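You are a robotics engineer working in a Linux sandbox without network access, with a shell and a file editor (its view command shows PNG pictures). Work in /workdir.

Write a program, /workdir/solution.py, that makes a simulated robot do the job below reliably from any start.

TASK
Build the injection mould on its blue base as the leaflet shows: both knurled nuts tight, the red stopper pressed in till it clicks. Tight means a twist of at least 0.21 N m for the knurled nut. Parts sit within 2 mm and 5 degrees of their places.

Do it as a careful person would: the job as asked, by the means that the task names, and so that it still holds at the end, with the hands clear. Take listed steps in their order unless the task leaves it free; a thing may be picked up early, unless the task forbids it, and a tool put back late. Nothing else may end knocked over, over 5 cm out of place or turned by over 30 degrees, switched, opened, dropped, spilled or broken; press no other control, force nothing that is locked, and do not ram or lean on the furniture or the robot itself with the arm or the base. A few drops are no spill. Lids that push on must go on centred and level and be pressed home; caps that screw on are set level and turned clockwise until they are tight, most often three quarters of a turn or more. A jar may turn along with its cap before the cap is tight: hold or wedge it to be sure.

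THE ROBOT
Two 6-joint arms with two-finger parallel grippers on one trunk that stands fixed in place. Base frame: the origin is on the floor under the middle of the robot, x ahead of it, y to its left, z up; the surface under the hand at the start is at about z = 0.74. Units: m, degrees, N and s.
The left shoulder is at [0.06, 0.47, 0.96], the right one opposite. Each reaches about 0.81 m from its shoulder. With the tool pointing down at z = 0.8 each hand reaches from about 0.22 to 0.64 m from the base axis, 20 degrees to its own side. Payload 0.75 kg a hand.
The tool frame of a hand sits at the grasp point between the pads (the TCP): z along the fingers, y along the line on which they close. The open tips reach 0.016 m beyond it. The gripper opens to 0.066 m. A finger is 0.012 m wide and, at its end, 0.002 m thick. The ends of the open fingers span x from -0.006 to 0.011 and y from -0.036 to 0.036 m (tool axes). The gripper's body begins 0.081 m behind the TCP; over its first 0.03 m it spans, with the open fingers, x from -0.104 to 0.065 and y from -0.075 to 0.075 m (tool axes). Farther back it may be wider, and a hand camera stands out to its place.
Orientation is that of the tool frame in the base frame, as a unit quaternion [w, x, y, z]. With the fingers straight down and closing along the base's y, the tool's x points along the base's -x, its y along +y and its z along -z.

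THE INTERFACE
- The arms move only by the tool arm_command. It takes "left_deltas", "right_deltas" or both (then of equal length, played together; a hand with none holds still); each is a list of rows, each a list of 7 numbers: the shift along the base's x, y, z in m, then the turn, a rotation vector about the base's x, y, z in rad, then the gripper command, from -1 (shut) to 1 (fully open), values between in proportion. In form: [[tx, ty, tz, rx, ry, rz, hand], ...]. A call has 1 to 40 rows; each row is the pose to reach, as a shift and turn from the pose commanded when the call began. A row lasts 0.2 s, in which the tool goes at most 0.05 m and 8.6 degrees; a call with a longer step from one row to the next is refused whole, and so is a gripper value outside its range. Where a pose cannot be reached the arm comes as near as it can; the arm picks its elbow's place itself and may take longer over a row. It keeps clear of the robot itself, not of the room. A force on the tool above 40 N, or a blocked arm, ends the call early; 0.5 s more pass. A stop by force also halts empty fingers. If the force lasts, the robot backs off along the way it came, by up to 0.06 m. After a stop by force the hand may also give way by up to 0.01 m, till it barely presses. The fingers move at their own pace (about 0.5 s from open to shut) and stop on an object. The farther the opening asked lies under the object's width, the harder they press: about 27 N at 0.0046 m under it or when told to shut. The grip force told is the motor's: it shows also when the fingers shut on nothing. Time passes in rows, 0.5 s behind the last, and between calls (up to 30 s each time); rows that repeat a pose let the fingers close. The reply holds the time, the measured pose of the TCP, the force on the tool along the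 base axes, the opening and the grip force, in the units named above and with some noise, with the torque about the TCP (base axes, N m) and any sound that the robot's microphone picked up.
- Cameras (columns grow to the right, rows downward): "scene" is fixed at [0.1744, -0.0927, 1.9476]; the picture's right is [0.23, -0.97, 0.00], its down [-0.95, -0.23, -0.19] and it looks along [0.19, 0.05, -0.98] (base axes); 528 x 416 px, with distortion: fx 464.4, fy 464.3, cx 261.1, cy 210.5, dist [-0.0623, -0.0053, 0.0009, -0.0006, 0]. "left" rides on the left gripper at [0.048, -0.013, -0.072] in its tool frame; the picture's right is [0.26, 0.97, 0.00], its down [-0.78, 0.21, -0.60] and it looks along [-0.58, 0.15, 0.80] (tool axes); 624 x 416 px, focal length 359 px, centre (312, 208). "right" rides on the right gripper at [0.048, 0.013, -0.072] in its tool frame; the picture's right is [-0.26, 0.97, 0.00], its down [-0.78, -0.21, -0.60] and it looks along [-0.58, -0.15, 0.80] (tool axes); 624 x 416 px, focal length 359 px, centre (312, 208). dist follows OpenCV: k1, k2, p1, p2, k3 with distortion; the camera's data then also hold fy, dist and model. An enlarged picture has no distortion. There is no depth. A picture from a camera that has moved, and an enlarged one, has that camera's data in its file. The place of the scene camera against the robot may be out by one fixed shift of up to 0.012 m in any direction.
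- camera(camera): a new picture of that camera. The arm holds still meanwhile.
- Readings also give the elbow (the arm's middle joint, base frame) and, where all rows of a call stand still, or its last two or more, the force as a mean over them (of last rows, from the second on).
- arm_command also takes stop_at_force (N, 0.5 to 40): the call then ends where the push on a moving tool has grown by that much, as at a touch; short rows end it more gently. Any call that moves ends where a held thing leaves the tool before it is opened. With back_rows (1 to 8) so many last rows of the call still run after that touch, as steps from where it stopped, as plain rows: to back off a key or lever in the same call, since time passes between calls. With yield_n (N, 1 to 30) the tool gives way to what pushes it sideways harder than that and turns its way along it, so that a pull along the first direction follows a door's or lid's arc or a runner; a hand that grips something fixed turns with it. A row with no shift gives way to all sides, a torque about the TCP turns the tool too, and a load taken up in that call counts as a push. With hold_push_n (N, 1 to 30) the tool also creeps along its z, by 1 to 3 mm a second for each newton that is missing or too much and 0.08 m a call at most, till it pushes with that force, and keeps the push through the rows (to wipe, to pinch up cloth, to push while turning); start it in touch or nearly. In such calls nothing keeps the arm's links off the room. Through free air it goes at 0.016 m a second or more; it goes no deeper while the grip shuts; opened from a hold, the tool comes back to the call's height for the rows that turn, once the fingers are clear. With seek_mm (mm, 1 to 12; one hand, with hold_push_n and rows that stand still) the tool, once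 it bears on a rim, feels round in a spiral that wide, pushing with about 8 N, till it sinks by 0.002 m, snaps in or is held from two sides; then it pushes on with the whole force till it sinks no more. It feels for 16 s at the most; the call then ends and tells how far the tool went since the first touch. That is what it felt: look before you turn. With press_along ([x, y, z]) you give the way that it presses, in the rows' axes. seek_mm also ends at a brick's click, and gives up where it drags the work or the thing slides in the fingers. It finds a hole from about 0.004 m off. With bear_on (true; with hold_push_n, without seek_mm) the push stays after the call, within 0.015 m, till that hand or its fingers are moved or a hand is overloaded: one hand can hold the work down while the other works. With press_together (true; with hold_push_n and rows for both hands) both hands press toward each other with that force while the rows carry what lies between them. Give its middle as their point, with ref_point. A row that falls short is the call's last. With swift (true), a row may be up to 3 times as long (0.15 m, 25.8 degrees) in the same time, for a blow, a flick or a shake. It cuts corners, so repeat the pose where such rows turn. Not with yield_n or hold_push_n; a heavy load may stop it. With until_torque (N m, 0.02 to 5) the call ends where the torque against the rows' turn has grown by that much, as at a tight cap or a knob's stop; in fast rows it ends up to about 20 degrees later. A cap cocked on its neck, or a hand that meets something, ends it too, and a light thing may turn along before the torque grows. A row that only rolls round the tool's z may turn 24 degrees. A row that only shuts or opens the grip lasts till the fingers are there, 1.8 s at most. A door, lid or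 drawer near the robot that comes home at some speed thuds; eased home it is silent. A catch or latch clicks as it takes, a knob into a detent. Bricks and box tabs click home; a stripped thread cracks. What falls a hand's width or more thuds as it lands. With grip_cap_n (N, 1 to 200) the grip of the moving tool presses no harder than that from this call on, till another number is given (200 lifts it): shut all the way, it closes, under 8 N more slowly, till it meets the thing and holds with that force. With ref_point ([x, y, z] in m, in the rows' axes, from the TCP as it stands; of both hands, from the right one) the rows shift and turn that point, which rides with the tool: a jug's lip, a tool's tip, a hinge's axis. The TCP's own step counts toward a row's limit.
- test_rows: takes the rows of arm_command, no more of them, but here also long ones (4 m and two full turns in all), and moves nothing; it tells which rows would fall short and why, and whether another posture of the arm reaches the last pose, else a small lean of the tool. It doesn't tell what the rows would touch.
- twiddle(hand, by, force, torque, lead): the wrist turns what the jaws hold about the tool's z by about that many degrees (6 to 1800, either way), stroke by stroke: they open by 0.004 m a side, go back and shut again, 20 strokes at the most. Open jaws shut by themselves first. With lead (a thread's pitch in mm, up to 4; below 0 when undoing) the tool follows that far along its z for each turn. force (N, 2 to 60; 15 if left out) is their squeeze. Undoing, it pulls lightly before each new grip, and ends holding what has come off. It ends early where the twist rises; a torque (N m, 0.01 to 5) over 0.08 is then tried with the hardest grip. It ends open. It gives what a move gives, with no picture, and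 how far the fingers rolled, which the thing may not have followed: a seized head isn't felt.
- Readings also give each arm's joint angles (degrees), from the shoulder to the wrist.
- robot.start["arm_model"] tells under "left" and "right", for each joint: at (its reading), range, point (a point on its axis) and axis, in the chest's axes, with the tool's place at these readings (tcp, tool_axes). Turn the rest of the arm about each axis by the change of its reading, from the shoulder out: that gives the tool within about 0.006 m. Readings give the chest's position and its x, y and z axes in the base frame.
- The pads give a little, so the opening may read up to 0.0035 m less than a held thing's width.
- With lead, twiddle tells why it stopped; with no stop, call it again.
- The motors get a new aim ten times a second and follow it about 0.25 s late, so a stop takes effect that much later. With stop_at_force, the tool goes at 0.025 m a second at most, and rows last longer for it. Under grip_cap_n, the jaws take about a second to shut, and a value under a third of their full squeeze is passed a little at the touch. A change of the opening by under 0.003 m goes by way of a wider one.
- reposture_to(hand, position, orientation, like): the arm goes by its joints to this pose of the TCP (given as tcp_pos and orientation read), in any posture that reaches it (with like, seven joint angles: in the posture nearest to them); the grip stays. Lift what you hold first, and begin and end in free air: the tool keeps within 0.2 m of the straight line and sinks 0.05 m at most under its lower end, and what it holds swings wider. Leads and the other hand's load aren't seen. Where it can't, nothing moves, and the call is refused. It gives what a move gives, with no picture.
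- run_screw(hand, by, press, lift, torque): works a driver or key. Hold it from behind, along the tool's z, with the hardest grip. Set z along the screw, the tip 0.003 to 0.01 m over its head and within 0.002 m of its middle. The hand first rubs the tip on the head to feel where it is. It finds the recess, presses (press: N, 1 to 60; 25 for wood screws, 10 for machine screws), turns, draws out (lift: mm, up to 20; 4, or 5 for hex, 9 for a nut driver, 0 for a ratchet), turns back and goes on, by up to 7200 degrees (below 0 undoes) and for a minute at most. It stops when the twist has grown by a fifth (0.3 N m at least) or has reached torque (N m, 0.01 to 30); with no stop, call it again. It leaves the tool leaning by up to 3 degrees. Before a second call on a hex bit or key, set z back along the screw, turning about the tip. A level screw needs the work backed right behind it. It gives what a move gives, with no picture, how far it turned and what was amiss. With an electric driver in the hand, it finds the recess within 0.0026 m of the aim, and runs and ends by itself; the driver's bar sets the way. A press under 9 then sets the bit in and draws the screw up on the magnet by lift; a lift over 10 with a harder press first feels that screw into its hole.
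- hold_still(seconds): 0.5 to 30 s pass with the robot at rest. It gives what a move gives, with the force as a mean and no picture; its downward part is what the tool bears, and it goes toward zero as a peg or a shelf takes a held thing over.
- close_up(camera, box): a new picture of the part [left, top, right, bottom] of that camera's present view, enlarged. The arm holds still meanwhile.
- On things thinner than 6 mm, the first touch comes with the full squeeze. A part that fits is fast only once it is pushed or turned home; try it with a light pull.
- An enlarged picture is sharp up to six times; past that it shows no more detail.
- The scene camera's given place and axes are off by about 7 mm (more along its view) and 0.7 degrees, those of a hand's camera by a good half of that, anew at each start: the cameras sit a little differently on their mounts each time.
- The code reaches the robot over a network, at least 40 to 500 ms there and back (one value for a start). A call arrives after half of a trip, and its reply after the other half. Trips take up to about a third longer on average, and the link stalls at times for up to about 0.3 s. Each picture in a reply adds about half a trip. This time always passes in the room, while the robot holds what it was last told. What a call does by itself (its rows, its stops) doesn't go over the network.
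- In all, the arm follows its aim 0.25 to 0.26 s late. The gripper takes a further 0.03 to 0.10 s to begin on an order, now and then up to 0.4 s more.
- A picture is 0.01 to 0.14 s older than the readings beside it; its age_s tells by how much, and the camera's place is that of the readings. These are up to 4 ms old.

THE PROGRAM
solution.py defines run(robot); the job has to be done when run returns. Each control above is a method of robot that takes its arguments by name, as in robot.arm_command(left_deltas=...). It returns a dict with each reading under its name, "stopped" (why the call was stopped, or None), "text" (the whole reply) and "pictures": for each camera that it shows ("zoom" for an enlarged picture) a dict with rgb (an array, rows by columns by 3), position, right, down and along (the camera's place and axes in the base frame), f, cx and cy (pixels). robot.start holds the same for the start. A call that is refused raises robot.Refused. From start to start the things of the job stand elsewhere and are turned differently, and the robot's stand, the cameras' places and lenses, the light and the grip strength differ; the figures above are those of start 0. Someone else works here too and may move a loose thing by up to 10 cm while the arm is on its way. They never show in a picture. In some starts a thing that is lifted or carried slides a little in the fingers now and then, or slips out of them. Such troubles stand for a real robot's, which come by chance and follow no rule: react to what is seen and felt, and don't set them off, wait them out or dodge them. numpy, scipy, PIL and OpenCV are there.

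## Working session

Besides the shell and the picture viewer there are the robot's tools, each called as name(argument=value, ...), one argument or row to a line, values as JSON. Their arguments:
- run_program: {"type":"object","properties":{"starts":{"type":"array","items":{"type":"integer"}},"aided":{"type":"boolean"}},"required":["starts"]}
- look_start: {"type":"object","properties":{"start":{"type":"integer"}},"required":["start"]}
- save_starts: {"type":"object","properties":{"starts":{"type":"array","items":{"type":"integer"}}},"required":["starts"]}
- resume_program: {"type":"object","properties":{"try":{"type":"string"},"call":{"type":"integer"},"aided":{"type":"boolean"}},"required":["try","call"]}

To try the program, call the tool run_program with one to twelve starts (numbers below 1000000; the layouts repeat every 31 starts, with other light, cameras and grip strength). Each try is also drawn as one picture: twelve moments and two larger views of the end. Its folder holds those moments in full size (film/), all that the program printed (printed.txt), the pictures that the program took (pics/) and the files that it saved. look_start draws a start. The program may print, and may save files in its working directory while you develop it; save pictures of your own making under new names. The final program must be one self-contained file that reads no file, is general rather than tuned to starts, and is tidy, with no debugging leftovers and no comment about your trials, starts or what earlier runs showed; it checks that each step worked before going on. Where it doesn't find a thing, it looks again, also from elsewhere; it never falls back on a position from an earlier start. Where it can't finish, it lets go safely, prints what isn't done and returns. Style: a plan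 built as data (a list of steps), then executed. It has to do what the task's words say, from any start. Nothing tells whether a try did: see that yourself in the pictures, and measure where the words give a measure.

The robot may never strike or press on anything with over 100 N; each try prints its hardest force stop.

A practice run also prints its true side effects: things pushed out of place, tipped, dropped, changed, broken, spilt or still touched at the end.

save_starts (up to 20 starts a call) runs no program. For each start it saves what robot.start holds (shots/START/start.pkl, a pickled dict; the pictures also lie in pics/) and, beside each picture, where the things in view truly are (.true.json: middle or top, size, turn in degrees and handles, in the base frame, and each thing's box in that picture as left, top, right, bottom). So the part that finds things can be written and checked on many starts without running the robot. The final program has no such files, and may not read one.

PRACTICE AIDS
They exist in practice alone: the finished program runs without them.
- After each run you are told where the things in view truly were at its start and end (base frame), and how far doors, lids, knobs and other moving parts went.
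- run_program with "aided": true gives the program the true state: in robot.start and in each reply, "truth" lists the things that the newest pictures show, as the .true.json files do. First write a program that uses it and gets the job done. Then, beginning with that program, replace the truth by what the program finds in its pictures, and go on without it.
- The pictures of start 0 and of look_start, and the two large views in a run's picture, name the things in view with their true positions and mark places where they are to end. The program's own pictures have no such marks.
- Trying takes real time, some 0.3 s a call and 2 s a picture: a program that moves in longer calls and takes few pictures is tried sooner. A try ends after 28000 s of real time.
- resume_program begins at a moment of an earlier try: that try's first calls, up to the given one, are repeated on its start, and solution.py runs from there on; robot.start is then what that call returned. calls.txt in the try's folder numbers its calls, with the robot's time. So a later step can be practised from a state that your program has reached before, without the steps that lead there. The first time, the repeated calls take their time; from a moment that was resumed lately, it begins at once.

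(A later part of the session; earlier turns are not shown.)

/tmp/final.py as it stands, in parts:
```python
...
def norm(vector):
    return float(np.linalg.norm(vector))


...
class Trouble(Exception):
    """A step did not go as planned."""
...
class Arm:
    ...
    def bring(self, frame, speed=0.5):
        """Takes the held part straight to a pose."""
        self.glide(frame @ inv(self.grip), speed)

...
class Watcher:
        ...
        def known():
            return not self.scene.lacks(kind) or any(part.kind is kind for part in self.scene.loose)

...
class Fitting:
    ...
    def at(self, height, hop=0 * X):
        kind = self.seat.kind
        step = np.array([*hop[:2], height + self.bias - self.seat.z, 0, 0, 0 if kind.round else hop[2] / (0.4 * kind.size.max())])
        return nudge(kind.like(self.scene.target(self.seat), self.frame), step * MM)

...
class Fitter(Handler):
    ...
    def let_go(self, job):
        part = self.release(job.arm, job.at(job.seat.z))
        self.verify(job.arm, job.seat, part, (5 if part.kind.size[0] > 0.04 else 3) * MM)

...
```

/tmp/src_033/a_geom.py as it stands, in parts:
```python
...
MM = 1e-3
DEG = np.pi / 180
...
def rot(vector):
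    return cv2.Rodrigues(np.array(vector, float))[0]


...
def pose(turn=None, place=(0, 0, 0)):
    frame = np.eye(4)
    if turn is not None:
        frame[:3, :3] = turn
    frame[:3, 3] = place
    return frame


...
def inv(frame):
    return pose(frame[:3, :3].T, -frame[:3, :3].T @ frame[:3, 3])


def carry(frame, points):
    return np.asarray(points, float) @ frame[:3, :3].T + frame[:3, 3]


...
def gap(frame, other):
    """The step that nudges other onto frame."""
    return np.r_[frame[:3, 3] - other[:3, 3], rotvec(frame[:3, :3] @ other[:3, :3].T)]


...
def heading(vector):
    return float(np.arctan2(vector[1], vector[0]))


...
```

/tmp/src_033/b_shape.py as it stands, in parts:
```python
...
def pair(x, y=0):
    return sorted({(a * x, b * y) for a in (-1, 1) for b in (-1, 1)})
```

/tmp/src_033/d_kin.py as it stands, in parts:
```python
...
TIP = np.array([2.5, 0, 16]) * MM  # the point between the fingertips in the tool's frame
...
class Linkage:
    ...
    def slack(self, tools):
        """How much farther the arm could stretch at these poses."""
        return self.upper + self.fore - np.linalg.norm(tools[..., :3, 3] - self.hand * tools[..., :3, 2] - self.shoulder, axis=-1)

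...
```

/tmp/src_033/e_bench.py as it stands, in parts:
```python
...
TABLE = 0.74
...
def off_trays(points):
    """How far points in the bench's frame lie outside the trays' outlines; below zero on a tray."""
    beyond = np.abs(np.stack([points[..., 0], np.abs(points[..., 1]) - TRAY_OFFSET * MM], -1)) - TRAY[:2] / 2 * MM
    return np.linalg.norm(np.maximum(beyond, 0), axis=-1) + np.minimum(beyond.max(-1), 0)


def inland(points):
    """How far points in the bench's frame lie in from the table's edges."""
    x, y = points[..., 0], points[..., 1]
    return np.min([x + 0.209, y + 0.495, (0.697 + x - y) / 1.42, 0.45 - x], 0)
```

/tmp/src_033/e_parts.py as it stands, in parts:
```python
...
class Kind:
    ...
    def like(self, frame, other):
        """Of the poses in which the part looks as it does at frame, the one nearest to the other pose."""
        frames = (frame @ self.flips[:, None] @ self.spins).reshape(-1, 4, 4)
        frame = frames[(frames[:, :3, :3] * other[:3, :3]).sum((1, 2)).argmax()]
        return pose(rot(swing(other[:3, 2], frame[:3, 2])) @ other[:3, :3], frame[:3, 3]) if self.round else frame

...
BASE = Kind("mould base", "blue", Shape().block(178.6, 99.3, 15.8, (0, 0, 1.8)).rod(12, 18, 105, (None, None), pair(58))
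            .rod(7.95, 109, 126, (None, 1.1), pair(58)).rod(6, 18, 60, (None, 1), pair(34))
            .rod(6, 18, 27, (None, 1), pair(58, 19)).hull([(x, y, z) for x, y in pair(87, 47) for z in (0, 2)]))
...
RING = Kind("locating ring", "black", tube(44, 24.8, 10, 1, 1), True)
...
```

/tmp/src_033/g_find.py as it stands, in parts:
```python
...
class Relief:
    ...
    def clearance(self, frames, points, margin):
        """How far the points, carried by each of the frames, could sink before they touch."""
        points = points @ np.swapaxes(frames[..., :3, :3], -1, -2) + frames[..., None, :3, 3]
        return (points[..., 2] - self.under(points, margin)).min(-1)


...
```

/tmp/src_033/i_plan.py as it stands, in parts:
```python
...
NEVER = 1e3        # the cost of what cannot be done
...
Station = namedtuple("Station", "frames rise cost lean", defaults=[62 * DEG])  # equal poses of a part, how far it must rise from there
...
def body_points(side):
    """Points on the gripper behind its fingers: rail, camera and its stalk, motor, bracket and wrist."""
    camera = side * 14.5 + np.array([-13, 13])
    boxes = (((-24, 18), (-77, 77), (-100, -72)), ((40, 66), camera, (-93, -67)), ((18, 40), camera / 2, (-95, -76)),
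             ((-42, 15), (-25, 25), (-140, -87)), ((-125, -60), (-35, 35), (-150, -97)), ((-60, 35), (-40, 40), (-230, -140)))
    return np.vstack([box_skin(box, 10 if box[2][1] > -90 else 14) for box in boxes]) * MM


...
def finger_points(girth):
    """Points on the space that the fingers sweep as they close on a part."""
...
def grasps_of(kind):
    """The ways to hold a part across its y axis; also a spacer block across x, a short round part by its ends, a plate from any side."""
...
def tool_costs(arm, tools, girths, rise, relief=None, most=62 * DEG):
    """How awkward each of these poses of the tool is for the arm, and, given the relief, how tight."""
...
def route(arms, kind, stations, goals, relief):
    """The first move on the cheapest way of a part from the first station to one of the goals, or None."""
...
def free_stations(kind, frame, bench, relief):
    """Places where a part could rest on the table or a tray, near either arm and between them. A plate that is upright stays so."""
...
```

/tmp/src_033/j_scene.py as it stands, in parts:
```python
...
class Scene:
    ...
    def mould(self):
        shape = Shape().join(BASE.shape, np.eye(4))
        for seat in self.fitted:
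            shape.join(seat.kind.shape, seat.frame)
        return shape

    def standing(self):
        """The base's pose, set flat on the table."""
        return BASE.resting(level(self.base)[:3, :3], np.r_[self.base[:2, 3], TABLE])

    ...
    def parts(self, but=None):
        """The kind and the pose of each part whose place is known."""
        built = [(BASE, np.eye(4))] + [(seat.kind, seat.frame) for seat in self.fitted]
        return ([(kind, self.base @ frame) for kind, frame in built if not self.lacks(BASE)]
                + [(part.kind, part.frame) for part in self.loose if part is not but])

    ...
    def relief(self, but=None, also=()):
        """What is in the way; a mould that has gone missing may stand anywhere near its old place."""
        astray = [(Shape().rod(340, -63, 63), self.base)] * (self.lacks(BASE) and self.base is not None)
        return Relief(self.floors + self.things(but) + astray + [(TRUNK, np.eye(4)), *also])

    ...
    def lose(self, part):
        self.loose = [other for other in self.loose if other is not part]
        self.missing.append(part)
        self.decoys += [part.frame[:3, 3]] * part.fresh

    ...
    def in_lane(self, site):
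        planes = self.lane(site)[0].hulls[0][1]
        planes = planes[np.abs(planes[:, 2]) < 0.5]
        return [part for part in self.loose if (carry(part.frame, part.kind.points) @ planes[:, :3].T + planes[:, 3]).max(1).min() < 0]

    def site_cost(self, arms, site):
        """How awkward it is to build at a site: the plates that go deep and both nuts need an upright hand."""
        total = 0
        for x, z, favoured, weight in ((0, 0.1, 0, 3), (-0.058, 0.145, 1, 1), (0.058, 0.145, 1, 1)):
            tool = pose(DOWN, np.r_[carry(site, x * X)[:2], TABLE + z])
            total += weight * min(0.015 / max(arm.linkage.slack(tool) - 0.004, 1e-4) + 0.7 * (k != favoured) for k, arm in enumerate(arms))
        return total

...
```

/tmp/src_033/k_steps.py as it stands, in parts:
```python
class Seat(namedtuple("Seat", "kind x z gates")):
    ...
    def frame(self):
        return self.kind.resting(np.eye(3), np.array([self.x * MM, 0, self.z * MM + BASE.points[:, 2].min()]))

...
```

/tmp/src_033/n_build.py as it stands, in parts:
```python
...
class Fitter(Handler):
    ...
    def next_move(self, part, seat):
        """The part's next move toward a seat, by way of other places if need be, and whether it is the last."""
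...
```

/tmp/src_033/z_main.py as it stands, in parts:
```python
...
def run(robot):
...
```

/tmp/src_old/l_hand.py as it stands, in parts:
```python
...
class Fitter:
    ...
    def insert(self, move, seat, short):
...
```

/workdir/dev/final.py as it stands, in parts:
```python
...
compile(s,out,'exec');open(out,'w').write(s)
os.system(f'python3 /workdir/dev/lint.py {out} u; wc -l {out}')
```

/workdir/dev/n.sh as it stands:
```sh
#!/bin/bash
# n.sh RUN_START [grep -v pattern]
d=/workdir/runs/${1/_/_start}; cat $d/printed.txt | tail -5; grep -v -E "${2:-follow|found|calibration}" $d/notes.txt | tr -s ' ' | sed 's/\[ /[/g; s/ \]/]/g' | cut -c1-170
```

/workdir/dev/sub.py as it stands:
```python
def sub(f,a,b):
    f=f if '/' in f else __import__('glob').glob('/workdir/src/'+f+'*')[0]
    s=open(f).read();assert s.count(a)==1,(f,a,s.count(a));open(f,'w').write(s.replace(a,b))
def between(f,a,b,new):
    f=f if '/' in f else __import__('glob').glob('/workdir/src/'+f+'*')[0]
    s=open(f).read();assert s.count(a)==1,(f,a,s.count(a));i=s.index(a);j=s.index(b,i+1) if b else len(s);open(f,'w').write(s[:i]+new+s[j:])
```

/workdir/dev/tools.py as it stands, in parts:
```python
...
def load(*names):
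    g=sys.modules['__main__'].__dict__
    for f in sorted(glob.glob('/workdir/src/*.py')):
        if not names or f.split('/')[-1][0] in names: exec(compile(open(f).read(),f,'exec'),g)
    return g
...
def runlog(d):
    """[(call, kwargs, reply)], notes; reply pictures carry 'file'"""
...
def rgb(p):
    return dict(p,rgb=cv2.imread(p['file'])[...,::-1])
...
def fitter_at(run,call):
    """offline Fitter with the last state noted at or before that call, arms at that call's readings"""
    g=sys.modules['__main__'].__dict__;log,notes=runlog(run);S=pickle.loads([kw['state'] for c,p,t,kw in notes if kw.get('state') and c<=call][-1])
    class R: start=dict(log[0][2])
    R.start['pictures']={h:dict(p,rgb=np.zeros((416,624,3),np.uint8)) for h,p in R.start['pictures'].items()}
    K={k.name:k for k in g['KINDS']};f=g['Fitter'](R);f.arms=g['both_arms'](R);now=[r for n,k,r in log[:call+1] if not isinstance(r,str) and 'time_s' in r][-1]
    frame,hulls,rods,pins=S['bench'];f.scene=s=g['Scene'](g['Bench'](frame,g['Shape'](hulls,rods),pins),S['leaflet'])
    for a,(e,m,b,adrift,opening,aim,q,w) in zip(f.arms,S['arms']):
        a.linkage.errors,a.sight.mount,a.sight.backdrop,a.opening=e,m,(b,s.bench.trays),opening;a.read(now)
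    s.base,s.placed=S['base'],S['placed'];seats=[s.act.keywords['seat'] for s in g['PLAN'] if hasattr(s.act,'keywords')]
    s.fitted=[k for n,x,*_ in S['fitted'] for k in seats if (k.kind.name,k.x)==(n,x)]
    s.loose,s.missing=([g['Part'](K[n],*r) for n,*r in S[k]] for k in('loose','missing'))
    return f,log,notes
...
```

```bash
cd /workdir && sed -n '60,120p' dev/tools.py; grep -E " site None" runs/0[23]*/notes.txt | awk '{$2=$3=$4=""; print}'; grep -E "route ejector pin" runs/03[123]_*/notes.txt runs/02[89]_*/notes.txt | sed 's/runs.//; s/.notes.txt//; s/_start/_/' | awk '{for(i=1;i<=NF;i++) if($i=="lean") printf "%s%s%s/%s s%s", ($1!=p?"\n"$1:""), " ", substr($(i-1),1,1) $(i+1), $(i+2), $(i+5); p=$1}'
```

```text
            else: p['file']=files[k] if k<len(files) else None;k+=1
    return log,notes
def rgb(p):
    return dict(p,rgb=cv2.imread(p['file'])[...,::-1])
def note(*a,**kw): print(*[np.round(x,2) if isinstance(x,(np.ndarray,float)) else x for x in a])
def survey(d,n=None):
    g=sys.modules['__main__'].__dict__
    log,_=runlog(d);S=[g['Sight'](log[0][2],h) for h in('left','right')]
    return S,[[g['Shot'](rgb(r['pictures'][h]),s.linkage.read(log[i-1][2],h),log[i-1][2][h+'_grip_width']) for i,(c,kw,r) in enumerate(log) if c=='camera' and kw['camera']==h][:n] for s,h in zip(S,('left','right'))],log
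def calibrated(s,run='010'):
    """bench, sights, views (frames refined on the trays), log; cached"""
    g=sys.modules['__main__'].__dict__
    S,shots,log=survey(f'{run}_start{s}');f=f'/workdir/runs/{run}_start{s}/cal.pkl'
    if not os.path.exists(f):
        b=g['calibrate'](S,shots);fr=[g['anchored'](v,b).frame for x,own in zip(S,shots) for v in map(x.view,own)]
        pickle.dump((b,[(x.linkage.errors,x.mount,x.backdrop) for x in S],fr),open(f,'wb'))
    b,c,fr=pickle.load(open(f,'rb'))
    for x,e in zip(S,c): x.linkage.errors,x.mount,x.backdrop=e
    V=[x.view(sh) for x,own in zip(S,shots) for sh in own]
    for v,F in zip(V,fr): v.frame=F
    return b,S,V,log
os.environ['OMP_NUM_THREADS']='1'
def truths(log,b=None,s=None):
    """all true things seen in a log; centres moved into the calibrated frame when b, s are given"""
    g=sys.modules['__main__'].__dict__;D=[]
    for n,kw,r in log:
        if isinstance(r,str): continue
        for t in r.get('truth') or []:
            if not any(d['name']==t['name'] and np.linalg.norm(np.subtract(d['centre'],t['centre']))<.004 for d in D): D.append(dict(t))
    for t in truth(s) if s is not None else []:
        if not any(d['name']==t['name'] and np.linalg.norm(np.subtract(d['centre'],t['centre']))<.004 for d in D): D.append(dict(t))
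    if b is not None:
        for t in D: t['c']=g['carry'](b.frame,np.array(t['centre'])-offset(s)*(1 if s%31 else .5)-[.485,-.025,.74])
    return D
def offset(s):
    p=[t['centre'] for t in truth(s) if t['name']=='ejector pin'];c=[t['centre'] for t in truth(s) if t['name']=='core plate'][0]
    y=max(q[1] for q in p)
    if len(p)==1 and y-c[1]<0.115: y+=0.06
    return np.array([p[0][0]-0.46,y-0.345,0])
def scene_of(s):
    g=sys.modules['__main__'].__dict__;run='010' if s<12 else '011'
    b,S,V,log=calibrated(s,run)
    class R: start=log[0][2]
    A=[g['Arm'](R,h) for h in('left','right')]
    for a,x in zip(A,S): a.sight,a.linkage=x,x.linkage;a.q=a.aim=a.angles(a.rest)
    sc=g['Scene'](b,g['find_leaflet'](V,b.frame));K={k.name:k for k in g['KINDS']}
    for n,f,m in pickle.load(open(f'/workdir/runs/{run}_start{s}/found.pkl','rb')):
        if n=='mould base': sc.base=K[n].resting(g['rot']([0,0,g['heading'](f[:3,0])]),np.r_[f[:2,3],.74])
        else: sc.loose.append(g['Part'](K[n],f))
    sc.loose+=[g['Part'](g['PIN'],g['PIN'].resting(np.eye(3),p)) for p in b.pins]
    return A,sc
def plot(sets,title='',xl=None,yl=None,size=(400,300)):
    """sets: list of (x,y) arrays -> image"""
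    im=np.full((size[1],size[0],3),255,np.uint8);A=np.hstack([np.array(s) for s in sets])
    xl=xl or (A[0].min(),A[0].max());yl=yl or (A[1].min(),A[1].max())
    P=lambda x,y:(int(30+(x-xl[0])/(xl[1]-xl[0])*(size[0]-40)),int(size[1]-15-(y-yl[0])/(yl[1]-yl[0])*(size[1]-30)))
    for x in np.linspace(*xl,5): cv2.line(im,P(x,yl[0]),P(x,yl[1]),(210,)*3);cv2.putText(im,'%.3g'%x,(P(x,0)[0]-14,size[1]-3),0,.35,(0,0,0))
    for y in np.linspace(*yl,5): cv2.line(im,P(xl[0],y),P(xl[1],y),(210,)*3);cv2.putText(im,'%.2g'%y,(0,P(0,y)[1]),0,.35,(0,0,0))
    for k,s in enumerate(sets):
        for x,y in zip(*s): cv2.circle(im,P(np.clip(x,*xl),np.clip(y,*yl)),2,[(220,0,0),(0,150,0),(0,0,230),(230,150,0),(0,0,0),(200,0,200)][k%6],-1)
    cv2.putText(im,title,(40,11),0,.42,(0,0,0));return im
runs/026_start47/notes.txt:1309.6    None from [379.43 37.56 803.88]
runs/026_start47/notes.txt:1671.3    None from [378.44 34.22 803.22]
runs/027_start50/notes.txt:    site None from [386.45 -97.83 804.1 ]
runs/029_start48/notes.txt:    site None from [ 443.24 -137.58 804.38]
runs/032_start138/notes.txt:1245.4    None from [361.99 58.04 802.8 ]
runs/032_start141/notes.txt:    site None from [ 443.66 -137.99 803.83]
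runs/033_start1009/notes.txt:    site None from [ 443.54 -137.32 804.13]

031_102: l9/9 s45 l0/0 s36 l0/0 s36
031_103: l4/4 s60 l0/0 s69
031_105: l4/4 s53 l0/0 s63
031_106: l0/0 s43 l0/0 s71
031_108: l0/0 s97 l0/0 s125
031_109: l4/4 s54 l0/0 s64
031_113: l29/29 s26 l50/49 s60
031_114: l0/0 s90 l0/0 s119
031_115: l4/4 s60 l0/0 s72
031_93: l4/4 s61 l0/0 s72
031_94: l4/4 s63 l0/0 s75
031_97: l34/35 s27 l50/49 s64
032_126: l9/9 s51 l0/0 s42
032_127: l4/4 s56 l0/0 s66
032_129: l25/25 s33 l14/14 s27
032_130: l25/25 s35 l14/14 s22 l32/59 s77 l52/50 s69 l19/2 s234
032_130:1086.8 l32/59 s77
032_130:1158.1 l4/2 s212
032_130:1236.6 r42/50 s207
032_130:1412.2 r38/54 s211
032_130:1426.6 l37/54 s74
032_130:1445.6 l37/54 s74
032_131: l34/35 s25 l50/50 s41
032_132: l4/4 s62 l0/0 s75
032_135: l4/4 s58 l0/0 s68
032_138: l0/0 s73 l0/0 s101
032_141: l59/59 s24 l59/59 s24 l50/50 s26
032_142: l9/9 s64 l0/0 s54
032_143: l29/29 s37 l34/34 s23
032_147: l9/9 s53 l0/0 s47
033_1000: l4/4 s64 l0/0 s76
033_1001: l9/9 s49 l0/0 s40
033_1002: l0/0 s42 l0/0 s70
033_1003: l4/4 s60 l0/0 s70
033_1004: l4/4 s52 l0/0 s61
033_1005: l4/4 s59 l0/0 s70
033_1006: l0/0 s74 l0/0 s103
033_1007: l0/0 s100 l0/0 s128
033_1008: l4/4 s57 l0/0 s65
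033_1009: l59/59 s24 l59/59 s24 l59/59 s25 r39/39 s206
033_1009:1043.0 r0/0 s103
033_1009:1107.6 r2/2 s249
033_1009:1133.7 r2/2 s249
033_1009:1174.6 r32/59 s201
033_1009:1257.0 r32/59 s156
033_1009:1272.1 r5/2 s213
033_1009:1310.4 r32/59 s156
033_1010: l9/9 s63 l0/0 s54
033_998: l25/24 s34 l14/14 s22
028_33: l9/9 s51 l0/0 s42 l0/0 s44
028_38: l34/35 s24 l45/45 s34
028_39: l4/4 s61 l0/0 s72
028_49: l4/4 s45 l0/0 s53
028_54: l9/9 s53 l0/0 s47
028_55: l0/0 s94 l0/0 s123
028_61: l4/4 s55 l0/0 s64
028_81: l29/29 s37 l35/35 s28
029_34: l4/4 s55 l0/0 s66
029_36: l25/25 s33 r9/9 s167 r0/0 s142 r0/0 s143 r0/0 s146
029_36:1123.2 r9/9 s134
029_36:1282.9 r10/9 s105
029_36:1442.1 r0/0 s140
029_36:1596.0 r5/4 s129
029_36:1766.6 r19/19 s157
029_36:1911.3 r15/14 s99
029_36:2062.1 r14/14 s154
029_36:2221.0 r0/0 s144
029_36:2369.8 l14/14 s23
029_36:2505.5 r20/19 s188
029_36:2687.2 r20/19 s183
029_36:2869.4 r0/0 s116
029_36:3042.3 r0/0 s119
029_36:3249.4 r5/4 s123
029_36:3454.9 r0/0 s121
029_36:3616.3 r0/0 s121
029_36:3783.3 r4/4 s133
029_36:3942.0 r0/0 s115
029_36:4144.3 r9/9 s92
029_36:4320.2 r10/9 s109
029_36:4494.5 r0/0 s117
029_36:4672.9 r10/9 s154
029_36:4910.1 r20/19 s101
029_36:5114.3 r0/0 s115
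029_36:5298.6 r0/0 s118
029_36:5434.8 r0/0 s114
029_36:5592.1 r29/29 s64
029_36:5770.0 r14/14 s148
029_37: l25/25 s34 l14/14 s21
029_42: l4/4 s59 l0/0 s70
029_45: l0/0 s73 l0/0 s102
029_48: l54/54 s19 l59/59 s27 l54/54 s20
029_56: l25/25 s37 l14/14 s26
029_60: l0/0 s81 l0/0 s108 l2/2 s254 l37/54 s194 l32/59 s32
```

```bash
cd /workdir && export OMP_NUM_THREADS=1 && cat > dev/st.py <<'EOF'
import sys;sys.path.insert(0,'/workdir/dev')
from tools import *
def state(run,words,k=0):
    g=sys.modules['__main__'].__dict__
    log,notes=runlog(run.replace('_','_start'))
    d=pickle.loads([kw['state'] for c,p,t,kw in notes if 'state' in kw and words in t][k])
    class R: start=dict(log[0][2],pictures={c:rgb(p) for c,p in log[0][2]['pictures'].items()})
    f=g['Fitter'](R);f.arms=g['both_arms'](R);K={k.name:k for k in g['KINDS']}
    for a,x in zip(f.arms,d['arms']): a.linkage.errors,a.sight.mount,_,a.adrift,a.opening,a.aim,a.q,a.width=x
    class B: pass
    b=B();b.frame=d['bench'][0];b.trays=g['Shape']();b.trays.hulls,b.trays.rods,b.pins=d['bench'][1:]
    s=f.scene=g['Scene'](b,d['leaflet']);s.base,s.placed=d['base'],d['placed']
    seats=[p.act.keywords['seat'] for p in g['PLAN'] if hasattr(p.act,'keywords')]
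    s.fitted=[x for x in seats if (x.kind.name,x.x) in d['fitted']]
    s.loose,s.missing=[[g['Part'](K[n],fr,fs) for n,fr,fs in d[w]] for w in('loose','missing')]
    return f,seats
EOF
cat > /tmp/a.py <<'EOF'
import sys;sys.path.insert(0,'dev')
from st import *
load()
f,seats=state('033_1009','draw the base');s=f.scene
base=s.standing();print('stay',s.site_cost(f.arms,base))
corners=np.array([(x, y, 0) for x, y in pair(0.09, 0.05)]);o=[]
for x, y, yaw in itertools.product(np.arange(-0.145, 0.02, 0.012), np.arange(-0.03, 0.031, 0.01), (-102, -96, -90, -84, -78)):
    local = pose(rot(Z * yaw * DEG), (x, y, base[2, 3] - TABLE))
    if off_trays(carry(local, corners)).min() > 0.009 and inland(carry(local, corners)).min() > 0.012:
        site=BASE.like(s.bench.frame @ local, base);o.append((s.site_cost(f.arms,site),len(s.in_lane(site)),*site[:2,3]))
print(np.array(sorted(o)[:4]))
f,seats=state('033_1005','locating ring');s=f.scene
part=[p for p in s.loose if p.kind is RING][0];rel=s.relief(part);a=f.arms[1];G=grasps_of(RING)
print('ring',part.frame[:3,3],'off trays',off_trays(carry(inv(s.bench.frame),part.frame[:3,3])),'inland',inland(carry(inv(s.bench.frame),part.frame[:3,3])))
tools=(part.frame[None][:,None]@RING.spins).reshape(-1,1,4,4)@G.poses
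c=tool_costs(a,tools,G.girths,0.03);ok=c<NEVER;T=tools[ok]
lean=np.degrees(np.arccos(-T[:,2,2]));cf=rel.clearance(T,finger_points(G.girths[0]),1.5)/MM;cb=rel.clearance(T,body_points(-1),4)/MM
tip=(T@np.r_[TIP,1])[:,2]/MM-740
for i in np.argsort(-cf)[:10]: print(lean[i].round(),cf[i].round(1),cb[i].round(1),tip[i].round(1),(a.linkage.slack(T[i])/MM).round(),np.degrees(heading(T[i][:3,2])).round())
print(route(f.arms,RING,[Station(part.frame[None],.03,0)]+free_stations(RING,part.frame,s.bench.frame,rel),range(1,5),rel))
EOF
python3 /tmp/a.py; grep -h -E "(route|gripped|found|confirm) locating" runs/031_start106/notes.txt runs/0*_start44/notes.txt | tr -s ' ' | cut -c1-170; grep -h -E "route " runs/03[123]_*/notes.txt | tr -s ' ' | awk '{for(i=1;i<=NF;i++) if($i=="lean" && $(i+4)<30) print $5,$6,$(i+1),$(i+4)}' | sort | tr '\n' ';'; cat src/e_bench.py | head -46
```

```text
stay 3.107600866456
[[ 2.491  2.     0.294 -0.155]
 [ 2.505  2.     0.306 -0.156]
 [ 2.506  2.     0.306 -0.156]
 [ 2.508  2.     0.294 -0.145]]
ring [ 0.68  -0.443  0.745] off trays 0.0359882377147451 inland 0.0794951601569413
10.0 2.6 74.9 3.6 11.0 40.0
10.0 2.6 76.2 3.6 15.0 40.0
10.0 2.6 74.8 3.6 16.0 24.0
10.0 2.5 77.4 3.6 20.0 24.0
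10.0 2.5 74.6 3.6 19.0 9.0
10.0 2.5 66.5 3.6 19.0 -6.0
10.0 2.4 66.3 3.6 17.0 -21.0
10.0 2.4 66.1 3.6 12.0 -36.0
10.0 2.4 77.5 3.6 21.0 -21.0
10.0 2.4 77.5 3.6 16.0 -36.0
  route locating ring [0, 3] 5.87 right lean 14 14 slack 37 110 roll 7 39 tip [ 0.52  0.   -0.93] checked 2 57
Move(arm=<__main__.Arm object at 0x7efeaea308a0>, girth=np.float64(0.044), pick=array([[-0.965,  0.061,  0.256,  0.679],
       [ 0.057,  0.998, -0.024, -0.443],
       [-0.257, -0.009, -0.966,  0.76 ],
       [ 0.   ,  0.   ,  0.   ,  1.   ]]), target=3, frame=array([[ 0.966, -0.259, -0.   ,  0.45 ],
       [ 0.259,  0.966, -0.   , -0.095],
       [-0.   , -0.   ,  1.   ,  0.745],
       [ 0.   ,  0.   ,  0.   ,  1.   ]]))
 65.2 c40 p18 found locating ring [ 679.27 -443.37 745.1 ] tilt 0 0.71
1173.1 c627 p129 route locating ring [0, 1] 5.77 right lean 19 19 slack 56 116 roll -5 -2 tip [ 0.68 0. -0.88] checked 2 2
1178.6 c629 p130 confirm locating ring 0.65 [ 0.08 0.16 -1.48 0.01 0.15 -1.15]
1186.2 c634 p130 gripped locating ring 41.20 of 44.00 32.80
 69.2 c40 p18 found locating ring [ 680.15 -442.41 744.7 ] tilt 0 0.68
1295.9 c676 p138 route locating ring [0, 1] 5.79 right lean 20 19 slack 55 115 roll 7 -3 tip [ 0.68 0. -0.88] checked 2 2
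1301.7 c678 p139 confirm locating ring 0.66 [-0.49 -0.2 -0.58 0.3 0.25 -0.09]
1308.3 c682 p139 gripped locating ring 41.50 of 44.00 29.00
cavity plate 35 13;cavity plate 35 13;core insert 10 11;core insert 10 17;core insert 15 29;core insert 20 29;core insert 40 27;core insert 40 29;core insert 40 29;core insert 5 21;core plate 10 14;core plate 10 14;core plate 10 16;core plate 10 21;core plate 10 21;core plate 10 21;core plate 10 23;core plate 10 23;core plate 10 27;core plate 19 23;core plate 25 25;core plate 30 10;core plate 35 11;core plate 35 20;dust stopper 29 27;ejector pin 38 24;ejector pin 39 25;ejector pin 52 17;ejector plate 0 21;ejector plate 15 19;ejector plate 34 24;ejector plate 5 12;ejector plate 5 9;guide bush 0 26;guide bush 24 29;guide bush 44 19;guide bush 49 29;knurled nut 0 14;knurled nut 0 14;knurled nut 0 15;knurled nut 0 15;knurled nut 0 15;knurled nut 0 16;knurled nut 0 23;knurled nut 0 25;knurled nut 0 26;knurled nut 0 27;knurled nut 0 28;knurled nut 1 27;knurled nut 19 18;knurled nut 39 21;knurled nut 39 21;knurled nut 39 21;knurled nut 39 22;knurled nut 40 19;knurled nut 44 27;knurled nut 44 29;locating ring 10 29;locating ring 35 26;locating ring 39 20;locating ring 9 29;return spring 14 21;return spring 14 23;return spring 14 24;return spring 14 24;return spring 14 27;return spring 19 16;return spring 30 19;return spring 30 19;return spring 35 25;return spring 35 26;return spring 39 29;return spring 45 27;return spring 9 28;spacer block 0 22;spacer block 10 11;spacer block 31 25;spacer block 40 23;spacer block 40 23;top plate 10 23;top plate 20 11;top plate 25 13;top plate 36 24;top plate 40 25;top plate 40 26;

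# ---------------------------------------------------------------- the bench

TABLE = 0.74
TRAY = np.array([329, 289.3, 8])
TRAY_OFFSET = 275
PIN_SOCKETS = ((-24.3, 370), (-24.3, 310))

# Both trays, with their print and their holders, in a frame on the table midway between them.
TRAYS = (
    Shape().block(*TRAY, (0, TRAY_OFFSET, 0))
    .print_on((0.7, TRAY_OFFSET, 8),
              [(-100, 70, 56, 92), (-100, -65, 56, 92), (110, -50, 62, 148), (3, -40, 62, 32), (3, -105, 62, 32)],
              [(-25, 95, 28), (-25, 35, 28), (35, 95, 20), (35, 35, 20), (85, 100, 28), (138, 100, 28)])
    .rod(22.4, 8, 21, places=PIN_SOCKETS).rod(6, 8, 19, places=[(35.7, 370), (35.7, 310)]),
    Shape().block(*TRAY, (0, -TRAY_OFFSET, 0))
    .print_on((0.7, -TRAY_OFFSET, 8), [(-95, 50, 62, 148), (110, 50, 62, 148)],
              [(5, 100, 24), (5, 40, 24), (5, -25, 30), (35, -95, 50), (115, -95, 22), (-45, -95, 34), (-110, -95, 34)])
    .rod(10, 8, 17, places=[(5.7, -175), (5.7, -235)]).rod(19, 8, 19.5, places=[(5.7, -300)])
    .rod(15, 8, 20, places=[(115.7, -370)]),
)


def leaflet_shape():
    up, face = rot(Y * 28 * DEG) @ Z * 297, -rot(Y * 28 * DEG) @ X
    left, right = np.array([0, 210, 3]), np.array([0, -210, 3])
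    shape = Shape().line(left, right, face, face).line(left, left + up, face, face).line(right, right + up, face, face)
    for shares in zip(np.arange(6) / 6, np.arange(1, 7) / 6):
        shape.hull([(corner + share * up) * [1, 1, raised] for corner in (left, right) for share in shares for raised in (0, 1)])
    return shape


LEAFLET = leaflet_shape()


def off_trays(points):
    """How far points in the bench's frame lie outside the trays' outlines; below zero on a tray."""
    beyond = np.abs(np.stack([points[..., 0], np.abs(points[..., 1]) - TRAY_OFFSET * MM], -1)) - TRAY[:2] / 2 * MM
    return np.linalg.norm(np.maximum(beyond, 0), axis=-1) + np.minimum(beyond.max(-1), 0)


def inland(points):
    """How far points in the bench's frame lie in from the table's edges."""
    x, y = points[..., 0], points[..., 1]
    return np.min([x + 0.209, y + 0.495, (0.697 + x - y) / 1.42, 0.45 - x], 0)
```

```bash
cd /workdir && export OMP_NUM_THREADS=1 && dev/n.sh 033_1005 "follow|settled|roll " | awk '$1>1120 && $1<1164' | cut -c1-150; cat > /tmp/a.py <<'EOF'
import sys;sys.path.insert(0,'dev')
from st import *
load()
f,seats=state('033_1005','locating ring');s=f.scene
part=[p for p in s.loose if p.kind is RING][0];seat=[x for x in seats if x.kind is RING][0]
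print(gap(s.base,s.standing())/np.repeat([MM,DEG],3));print(f.next_move(part,seat)[1]);s.base=s.standing();print(f.next_move(part,seat)[1])
EOF
python3 /tmp/a.py; echo; grep -h -E " mould [0-9]" runs/03[123]_*/notes.txt | grep -v matched | tr -d '[]' | awk '{printf "%d\n", $9+10.5}' | sort -n | uniq -c | awk '{printf "%s:%s ", $2-10, $1}'; echo; for r in runs/033_*; do echo -n "${r#*start}: "; grep -E "regrip True|stopped in row" $r/notes.txt | tr -s ' ' | awk '{if($4=="regrip") printf "ASTRAY@%s ",$1; else printf "%s ",$7}'; grep -E " roll " $r/notes.txt | tr -d '[],' | awk '{if($10>0.3) printf "%s ",$10}'; echo; done
```

```text
1124.2 c594 p118 regrip False 26.10 [0.3 0.9 0.7]
1130.3 c601 p119 mould 0.59 83.94 [1.72 0.97 -0.17 0.5 0.36 0.69]
1130.3 c601 p119 seated knurled nut 0.58 [0.27 0.85 0.43 -0.33 0.34 -0.]
1130.3 c601 p119 STEP put the sprue bush into the top plate 1
1139.5 c605 p120 confirm sprue bush 0.52 [-1.38 -0.31 -0.23 -0.09 -0.38 0.12]
1145.4 c609 p120 gripped sprue bush 23.00 of 24.00 28.40
1145.4 c609 p120 vantage 0.27 0.27 [0. 0. 0. 0.]
1150.9 c611 p121 grip sprue bush 0.60 [-0.32 0.11 1.01 -0.15 0.08 0.]
1150.9 c612 p122 mould 0.62 110.36 [-0.67 0.18 1.17 0.28 0.46 -0.49]
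1155.7 c614 p122 sunk 102 [0.45 0.42 102.01] OK
1158.2 c615 p122 sunk 90 [0.35 0.86 90.06] OK
1159.6 c616 p122 sunk 87.80 [0.3 0.75 90.12] OK
1163.0 c619 p123 mould 0.70 118.72 [-0.74 0.24 3.33 -0.18 -0.29 -0.2]
1163.0 c619 p123 seated sprue bush 0.59 [-0.65 -0.91 -2.11 0.65 -0.1 0.]
1163.0 c619 p123 STEP put the locating ring round the sprue bush 1
1163.0 c619 p123 drag 0 1000.00
1163.0 c619 p123 TROUBLE Trouble('the locating ring cannot be grasped where it lies')
[ 0.     0.     3.333 -0.179 -0.289  0.   ]
False
  route locating ring [0, 1] 5.79 right lean 19 19 slack 54 116 roll 8 -1 tip [ 0.68  0.   -0.88] checked 2 2
True

-4:1 -3:20 -2:143 -1:479 0:746 1:292 2:86 3:8 4:3 5:1 
1000: 93.9 77.2 right right left left left left left left left left left left right right right right 8.54 right 0.33 0.39 0.4 9.35 left left 0.31 0.38 0.44 right right right 
1001: 76.5 97.5 left left right left left left left left left left left left left left right right right right right right 0.37 0.37 0.42 1 9.12 left 0.35 0.4 right right right 
1002: was 84.6 was 85.2 left left left left left left left left left left left left right left left right right right right right 0.35 0.42 1 1 9.32 left 0.38 0.41 right right right right 
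1003: 92.0 156.1 left left left left left left left left left left left left left left right left right right 7.44 7.50 right 0.32 0.37 0.39 8.76 left 0.37 0.4 right right right 
1004: 138.7 144.6 -4.1 left right right left left left left left left left left left left right right right right 8.24 right 0.39 0.38 1 7.50 left 0.44 0.48 right right right 
1005: 58.8 91.2 left left left left left left left left left left left left left 10.31 8.53 left left right left right right right 0.34 0.39 0.45 9.11 left 0.32 0.4 0.41 right 
1006: 80.9 73.5 left left left left left left left left left left left left right right right right right 0.42 0.37 9.79 left 0.32 0.39 0.39 right right right 
1007: 108.4 51.4 102.5 left left left left left left left left left 1 9.71 left left left left left right left right right right right 0.32 0.43 0.45 7.99 left 0.37 0.41 right right right 
1008: 98.5 65.1 left left left left left left left left left left left 9.03 left left right right right right right 0.35 0.42 1 9.71 left 0.31 0.34 0.35 0.41 right right right 
1009: 111.2 73.7 right left right left left left right right 8.51 8.51 right right 9.53 right 9.99 right 8.10 right left left left left right left left right right right right right right 0.33 0.38 0.4 right 0.37 0.38 right right right 
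1010: 95.3 158.0 left right left left left left left left left left left left 8.88 left left right right right right right 0.35 0.35 0.4 1 1 9.70 left 0.38 0.47 right right right 
998: 86.9 86.4 right right left right left left left left left left left left right right right right right right right 0.34 0.36 0.41 right 0.32 0.36 0.4 right right right 
```

```bash
cd /workdir && export OMP_NUM_THREADS=1 && cat > /tmp/e2.py <<'EOF'
import sys; sys.path.insert(0, 'dev')
from sub import sub
sub('j', '''    def target(self, seat):''', '''    def bears(self, part):
        """Whether a loose part lies on the mould."""
        return norm(gap(part.frame, self.base)[:2]) < 0.07 and part.frame[2, 3] > TABLE + 0.02

    def target(self, seat):''')
sub('m', "if norm(gap(part.frame, self.scene.base)[:2]) < 0.07 and part.frame[2, 3] > TABLE + 0.02:", "if self.scene.bears(part):")
sub('n', '''        relief = self.scene.relief(part)
        stations = [Station(part.frame[None], 0.03, 0)] + seat''', '''        if not self.scene.bears(part):  # how high the mould last seemed to stand holds only for the posture it was seen from
            self.scene.base = self.scene.standing()
        relief = self.scene.relief(part)
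        stations = [Station(part.frame[None], 0.03, 0)] + seat''')
sub('n', '''            scene.lose(parts[0])
''', '''            scene.base = scene.standing()
            scene.lose(parts[0])
''')
sub('j', '''        self.decoys = [carry(leaflet, y * Y) for y in np.linspace(-0.21, 0.21, 19)]  # places where a part only seems to be
''', '''        self.drawn = [carry(leaflet, y * Y) for y in np.linspace(-0.21, 0.21, 19)]  # places where parts are only pictured
        self.decoys = []                                                            # and where one has lately only seemed to be
''')
sub('j', "known, self.decoys)", "known, self.drawn + self.decoys)")
sub('l', '''        if not known():
            raise Trouble(f"the {kind.name} was not found")''', '''        if not known():
            del self.scene.decoys[:2]
            raise Trouble(f"the {kind.name} was not found")''')
sub('j', "self.site_cost(arms, site) + 0.3 + 0.15 * len(self.in_lane(site))", "self.site_cost(arms, site) + 0.3 * bool(self.fitted) + 0.15 * len(self.in_lane(site))")
sub('n', '''                    return self.let_go(job)
                arm.bring(job.at(job.height + 5, hop), 0.2)''', '''                    return self.let_go(job)
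                if job.height > rim + 5:  # something else than the rim holds the hand up
                    break
                arm.bring(job.at(job.height + 5, hop), 0.2)''')
sub('z', "PATIENCE = 2400", "PATIENCE = 3000")
EOF
python3 /tmp/e2.py; grep -n "decoys" src/g_find.py; grep -n "def best_site" -A12 src/j_scene.py | tail -4; cat dev/final.py
```

```text
81:    def __init__(self, views, bench, floors, known, decoys=()):
82:        self.views, self.bench, self.screens, self.decoys = views, bench, [], decoys
139:        doubts = sum(norm(frame[:3, 3] - decoy) < 0.015 for decoy in self.decoys) + int(inland(carry(inv(self.bench), frame[:3, 3])) < 0.002)
134-                sites.append(BASE.like(self.bench.frame @ local, base))
135-        options = [(self.site_cost(arms, site) + 0.3 * bool(self.fitted) + 0.15 * len(self.in_lane(site)) + norm(gap(site, base)), site)
136-                   for site in sorted(sites, key=lambda site: self.site_cost(arms, site))[:60]]
137-        return min([(self.site_cost(arms, base), None)] + options, key=lambda option: option[0])[1]
"""final.py [OUT]: the clean solution"""
import glob,re,sys,os
out=sys.argv[1] if len(sys.argv)>1 else '/workdir/solution.py'
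s=''.join(open(f).read() for f in sorted(glob.glob('/workdir/src/*.py')))
s=re.sub(r'^ *note\(.*\n','',s,flags=re.M)
assert 'note(' not in s and '_dump' not in s and 'truth' not in s
compile(s,out,'exec');open(out,'w').write(s)
os.system(f'python3 /workdir/dev/lint.py {out} u; wc -l {out}')
```

```bash
cd /workdir && export OMP_NUM_THREADS=1 && python3 - <<'EOF'
import sys; sys.path.insert(0, 'dev')
from sub import sub
sub('j', "0.3 * bool(self.fitted)", "0.08")
EOF
(timeout 200 python3 dev/mock.py 17 | grep -E "site|hold|route ejector pin|route retainer|route knurled|Trouble|built|Not done|^sim|^    \(|Error|line " | tail -24 | cut -c1-160) & (timeout 200 python3 dev/mock.py 13 | grep -E "route locating|Trouble|built|Not done|^sim|^    \(|Error|line " | tail -22| cut -c1-200); wait; python3 dev/final.py; grep -n "#" solution.py | grep -v -- "-----" | cut -c1-190 | sed 's/  */ /g' | awk -F'#' '{print $2}' | tr '\n' '|'; awk 'length>160' solution.py | wc -l
```

```text
0 site [ 294.15 -155.67  803.9 ] from [ 443.31 -137.27  805.05]
26 site [ 294.15 -155.67  803.9 ] from [ 443.31 -137.27  805.05]
51 site [ 294.15 -155.67  803.9 ] from [ 443.31 -137.27  805.05]
51   hold 1.69 [-0.43 -0.25 -0.87  0.06  0.   -0.  ]
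51   hold 1.64 [ 0.42  0.07 -0.91 -0.06 -0.   -0.  ]
233   route ejector pin [0, 1] 4.22 left lean 29 29 slack 224 24 roll -89 9 tip [2.   0.   7.04] checked 2 2
276   route ejector pin [0, 1] 4.62 left lean 25 25 slack 243 32 roll 87 31 tip [1.69 0.   6.87] checked 2 2
305   route retainer plate [0, 59, 1] 10.59 left lean 14 14 slack 264 21 roll 79 6 tip [-7.09  0.   -2.38] checked 11 77
333   route retainer plate [0, 1] 5.34 right lean 0 0 slack 58 198 roll -71 -36 tip [16.   0.  -2.5] checked 3 5
755   route knurled nut [0, 1] 3.48 right lean 0 0 slack 239 242 roll -6 0 tip [-2.5  0.  -3.5] checked 2 2
892   route knurled nut [0, 1] 3.53 right lean 0 0 slack 160 152 roll 0 -3 tip [-2.5  0.  -3.5] checked 2 2
The mould is built.
sim 1073 s, 101 pics, cpu 36 {'draw the base within easy re': 3, 'put the retainer plate over ': 2, 'put the first return spring ': 2}
994   route locating ring [0, 1] 4.73 right lean 14 14 slack 36 98 roll 3 0 tip [ 0.91  0.   -2.88] checked 2 2
The mould is built.
sim 1058 s, 107 pics, cpu 38 {'draw the base within easy re': 5, 'put the first core insert in': 2, 'screw the second knurled nut': 2}
2394 /workdir/solution.py
 a chamfer shows as two fine edges from nearby, as one coarse edge from afar| point, tangent, both face normals, length, style| corners, face planes| x, y, radius, bottom, top| the point between the fingertips in the tool's frame| Cross sections of a finger from its tip backward: z, least and greatest x, inner and outer y (mm, tool axes).| The robot's own trunk and the feet of its arms, with a margin.| joint offsets; give of shoulder, elbow and wrist per N m| Both trays, with their print and their holders, in a frame on the table midway between them.| how far a pin is tipped when it lies on its head and its point| how wide a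 plate's two are (mm), and whether they belong on top| the table's colour in this camera, and the trays| Log ratios of red to green and of green to blue, against the table's.| on a coloured part it mirrors the colour, and only its gleam tells| how far the tool may shift and turn in one row| N m for each radian that a joint lies off its aim| how far a joint trails its aim| and how much farther for each N m on it| the share of the links' weight that causes no droop| the kind of part in the hand, its pose in the tool's frame, its width| where the last move began| poses of the tool that did not work| how much wider than a part the fingers open for it| the cost of putting a part down and taking it up again| the cost of what cannot be done| equal poses of a part, how far it must rise from there| the tool's pose at the pick; the next station, and the part's pose there| how far the tips should pass the point that they hold| leaning fingers dip their lower corner| the pose of the mould's base, and whether it stands within easy reach| the seats that are filled| places where parts are only pictured| and where one has lately only seemed to be| Poses from which an arm surveys the bench: ahead of and inward from its shoulder, height, inward yaw, lean.| each survey looks from other places| it mirrors its surroundings, so that only a faint outline tells| How a part is set off its aim, time after time, where it does not go in: a shift in x and y, and a turn that moves its ends (mm).| the wrist turns a nut from this far back to this far ahead| for about how many such strokes the nut runs freely| N m at the motor that a nut is tightened with; its friction takes about 0.055 N m of that| and what will do, and still leaves over 0.21 N m, where the fingers slip before| how far over its seat it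 is let go| how far off its aim the cavity plate came to lie, time after time (mm)| how high the mould last seemed to stand holds only for the posture it was seen from| should this move not help, the next one will differ| the pins under it stand loose and guide nothing| something else than the rim holds the hand up| its thread has not taken, so it is tried the other way up| how often a step is taken up at most, counting each move that only brings a part nearer| after how many seconds no further step is taken up|0
```

```bash
cd /workdir && head -30 solution.py; grep -n -E "open\(|pickle|import os|time\.sleep" solution.py; python3 -c "
used=[1000,1001,1002,1003,1004,1005,1006,1007,1008,1009,1010,998]
print(sorted(u%31 for u in used))
for r in ([33,38,39,49,54,55,61,81],[34,36,37,42,45,48,56,60],[93,94,97,102,103,105,106,108,109,113,114,115],[126,127,129,130,131,132,135,138,141,142,143,147]): print(sorted(u%31 for u in r))
print({l:2015+l for l in range(31)}, 2015%31)"
```

```text
"""Builds the injection mould on its blue base with two arms, guided by their cameras."""
import functools
import itertools
from collections import Counter, namedtuple

import cv2
import numpy as np
from scipy.optimize import least_squares
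from scipy.spatial import ConvexHull
from scipy.spatial.transform import Rotation

MM = 1e-3
DEG = np.pi / 180
X, Y, Z = np.eye(3)


# ---------------------------------------------------------------- rigid motions

def rot(vector):
    return cv2.Rodrigues(np.array(vector, float))[0]


def rotvec(matrix):
    sine = np.array([matrix[2, 1] - matrix[1, 2], matrix[0, 2] - matrix[2, 0], matrix[1, 0] - matrix[0, 1]]) / 2
    angle = np.arctan2(norm(sine), (matrix[0, 0] + matrix[1, 1] + matrix[2, 2] - 1) / 2)
    return unit(sine) * angle if angle < 3 else Rotation.from_matrix(matrix[:3, :3]).as_rotvec()


def pose(turn=None, place=(0, 0, 0)):
    frame = np.eye(4)
[6, 8, 9, 10, 11, 12, 13, 14, 15, 16, 17, 18]
[2, 7, 8, 18, 19, 23, 24, 30]
[3, 5, 6, 11, 14, 17, 25, 29]
[0, 1, 4, 9, 10, 12, 13, 15, 16, 20, 21, 22]
[2, 3, 5, 6, 7, 8, 11, 14, 17, 18, 19, 23]
{0: 2015, 1: 2016, 2: 2017, 3: 2018, 4: 2019, 5: 2020, 6: 2021, 7: 2022, 8: 2023, 9: 2024, 10: 2025, 11: 2026, 12: 2027, 13: 2028, 14: 2029, 15: 2030, 16: 2031, 17: 2032, 18: 2033, 19: 2034, 20: 2035, 21: 2036, 22: 2037, 23: 2038, 24: 2039, 25: 2040, 26: 2041, 27: 2042, 28: 2043, 29: 2044, 30: 2045} 0
```

```bash
cd /workdir && cp -r src /tmp/src_034 && cp solution.py /tmp/final_034.py && md5sum solution.py
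```

```text
66ce0fd12a07b5c8a3e9600e66c8faaa  solution.py
```

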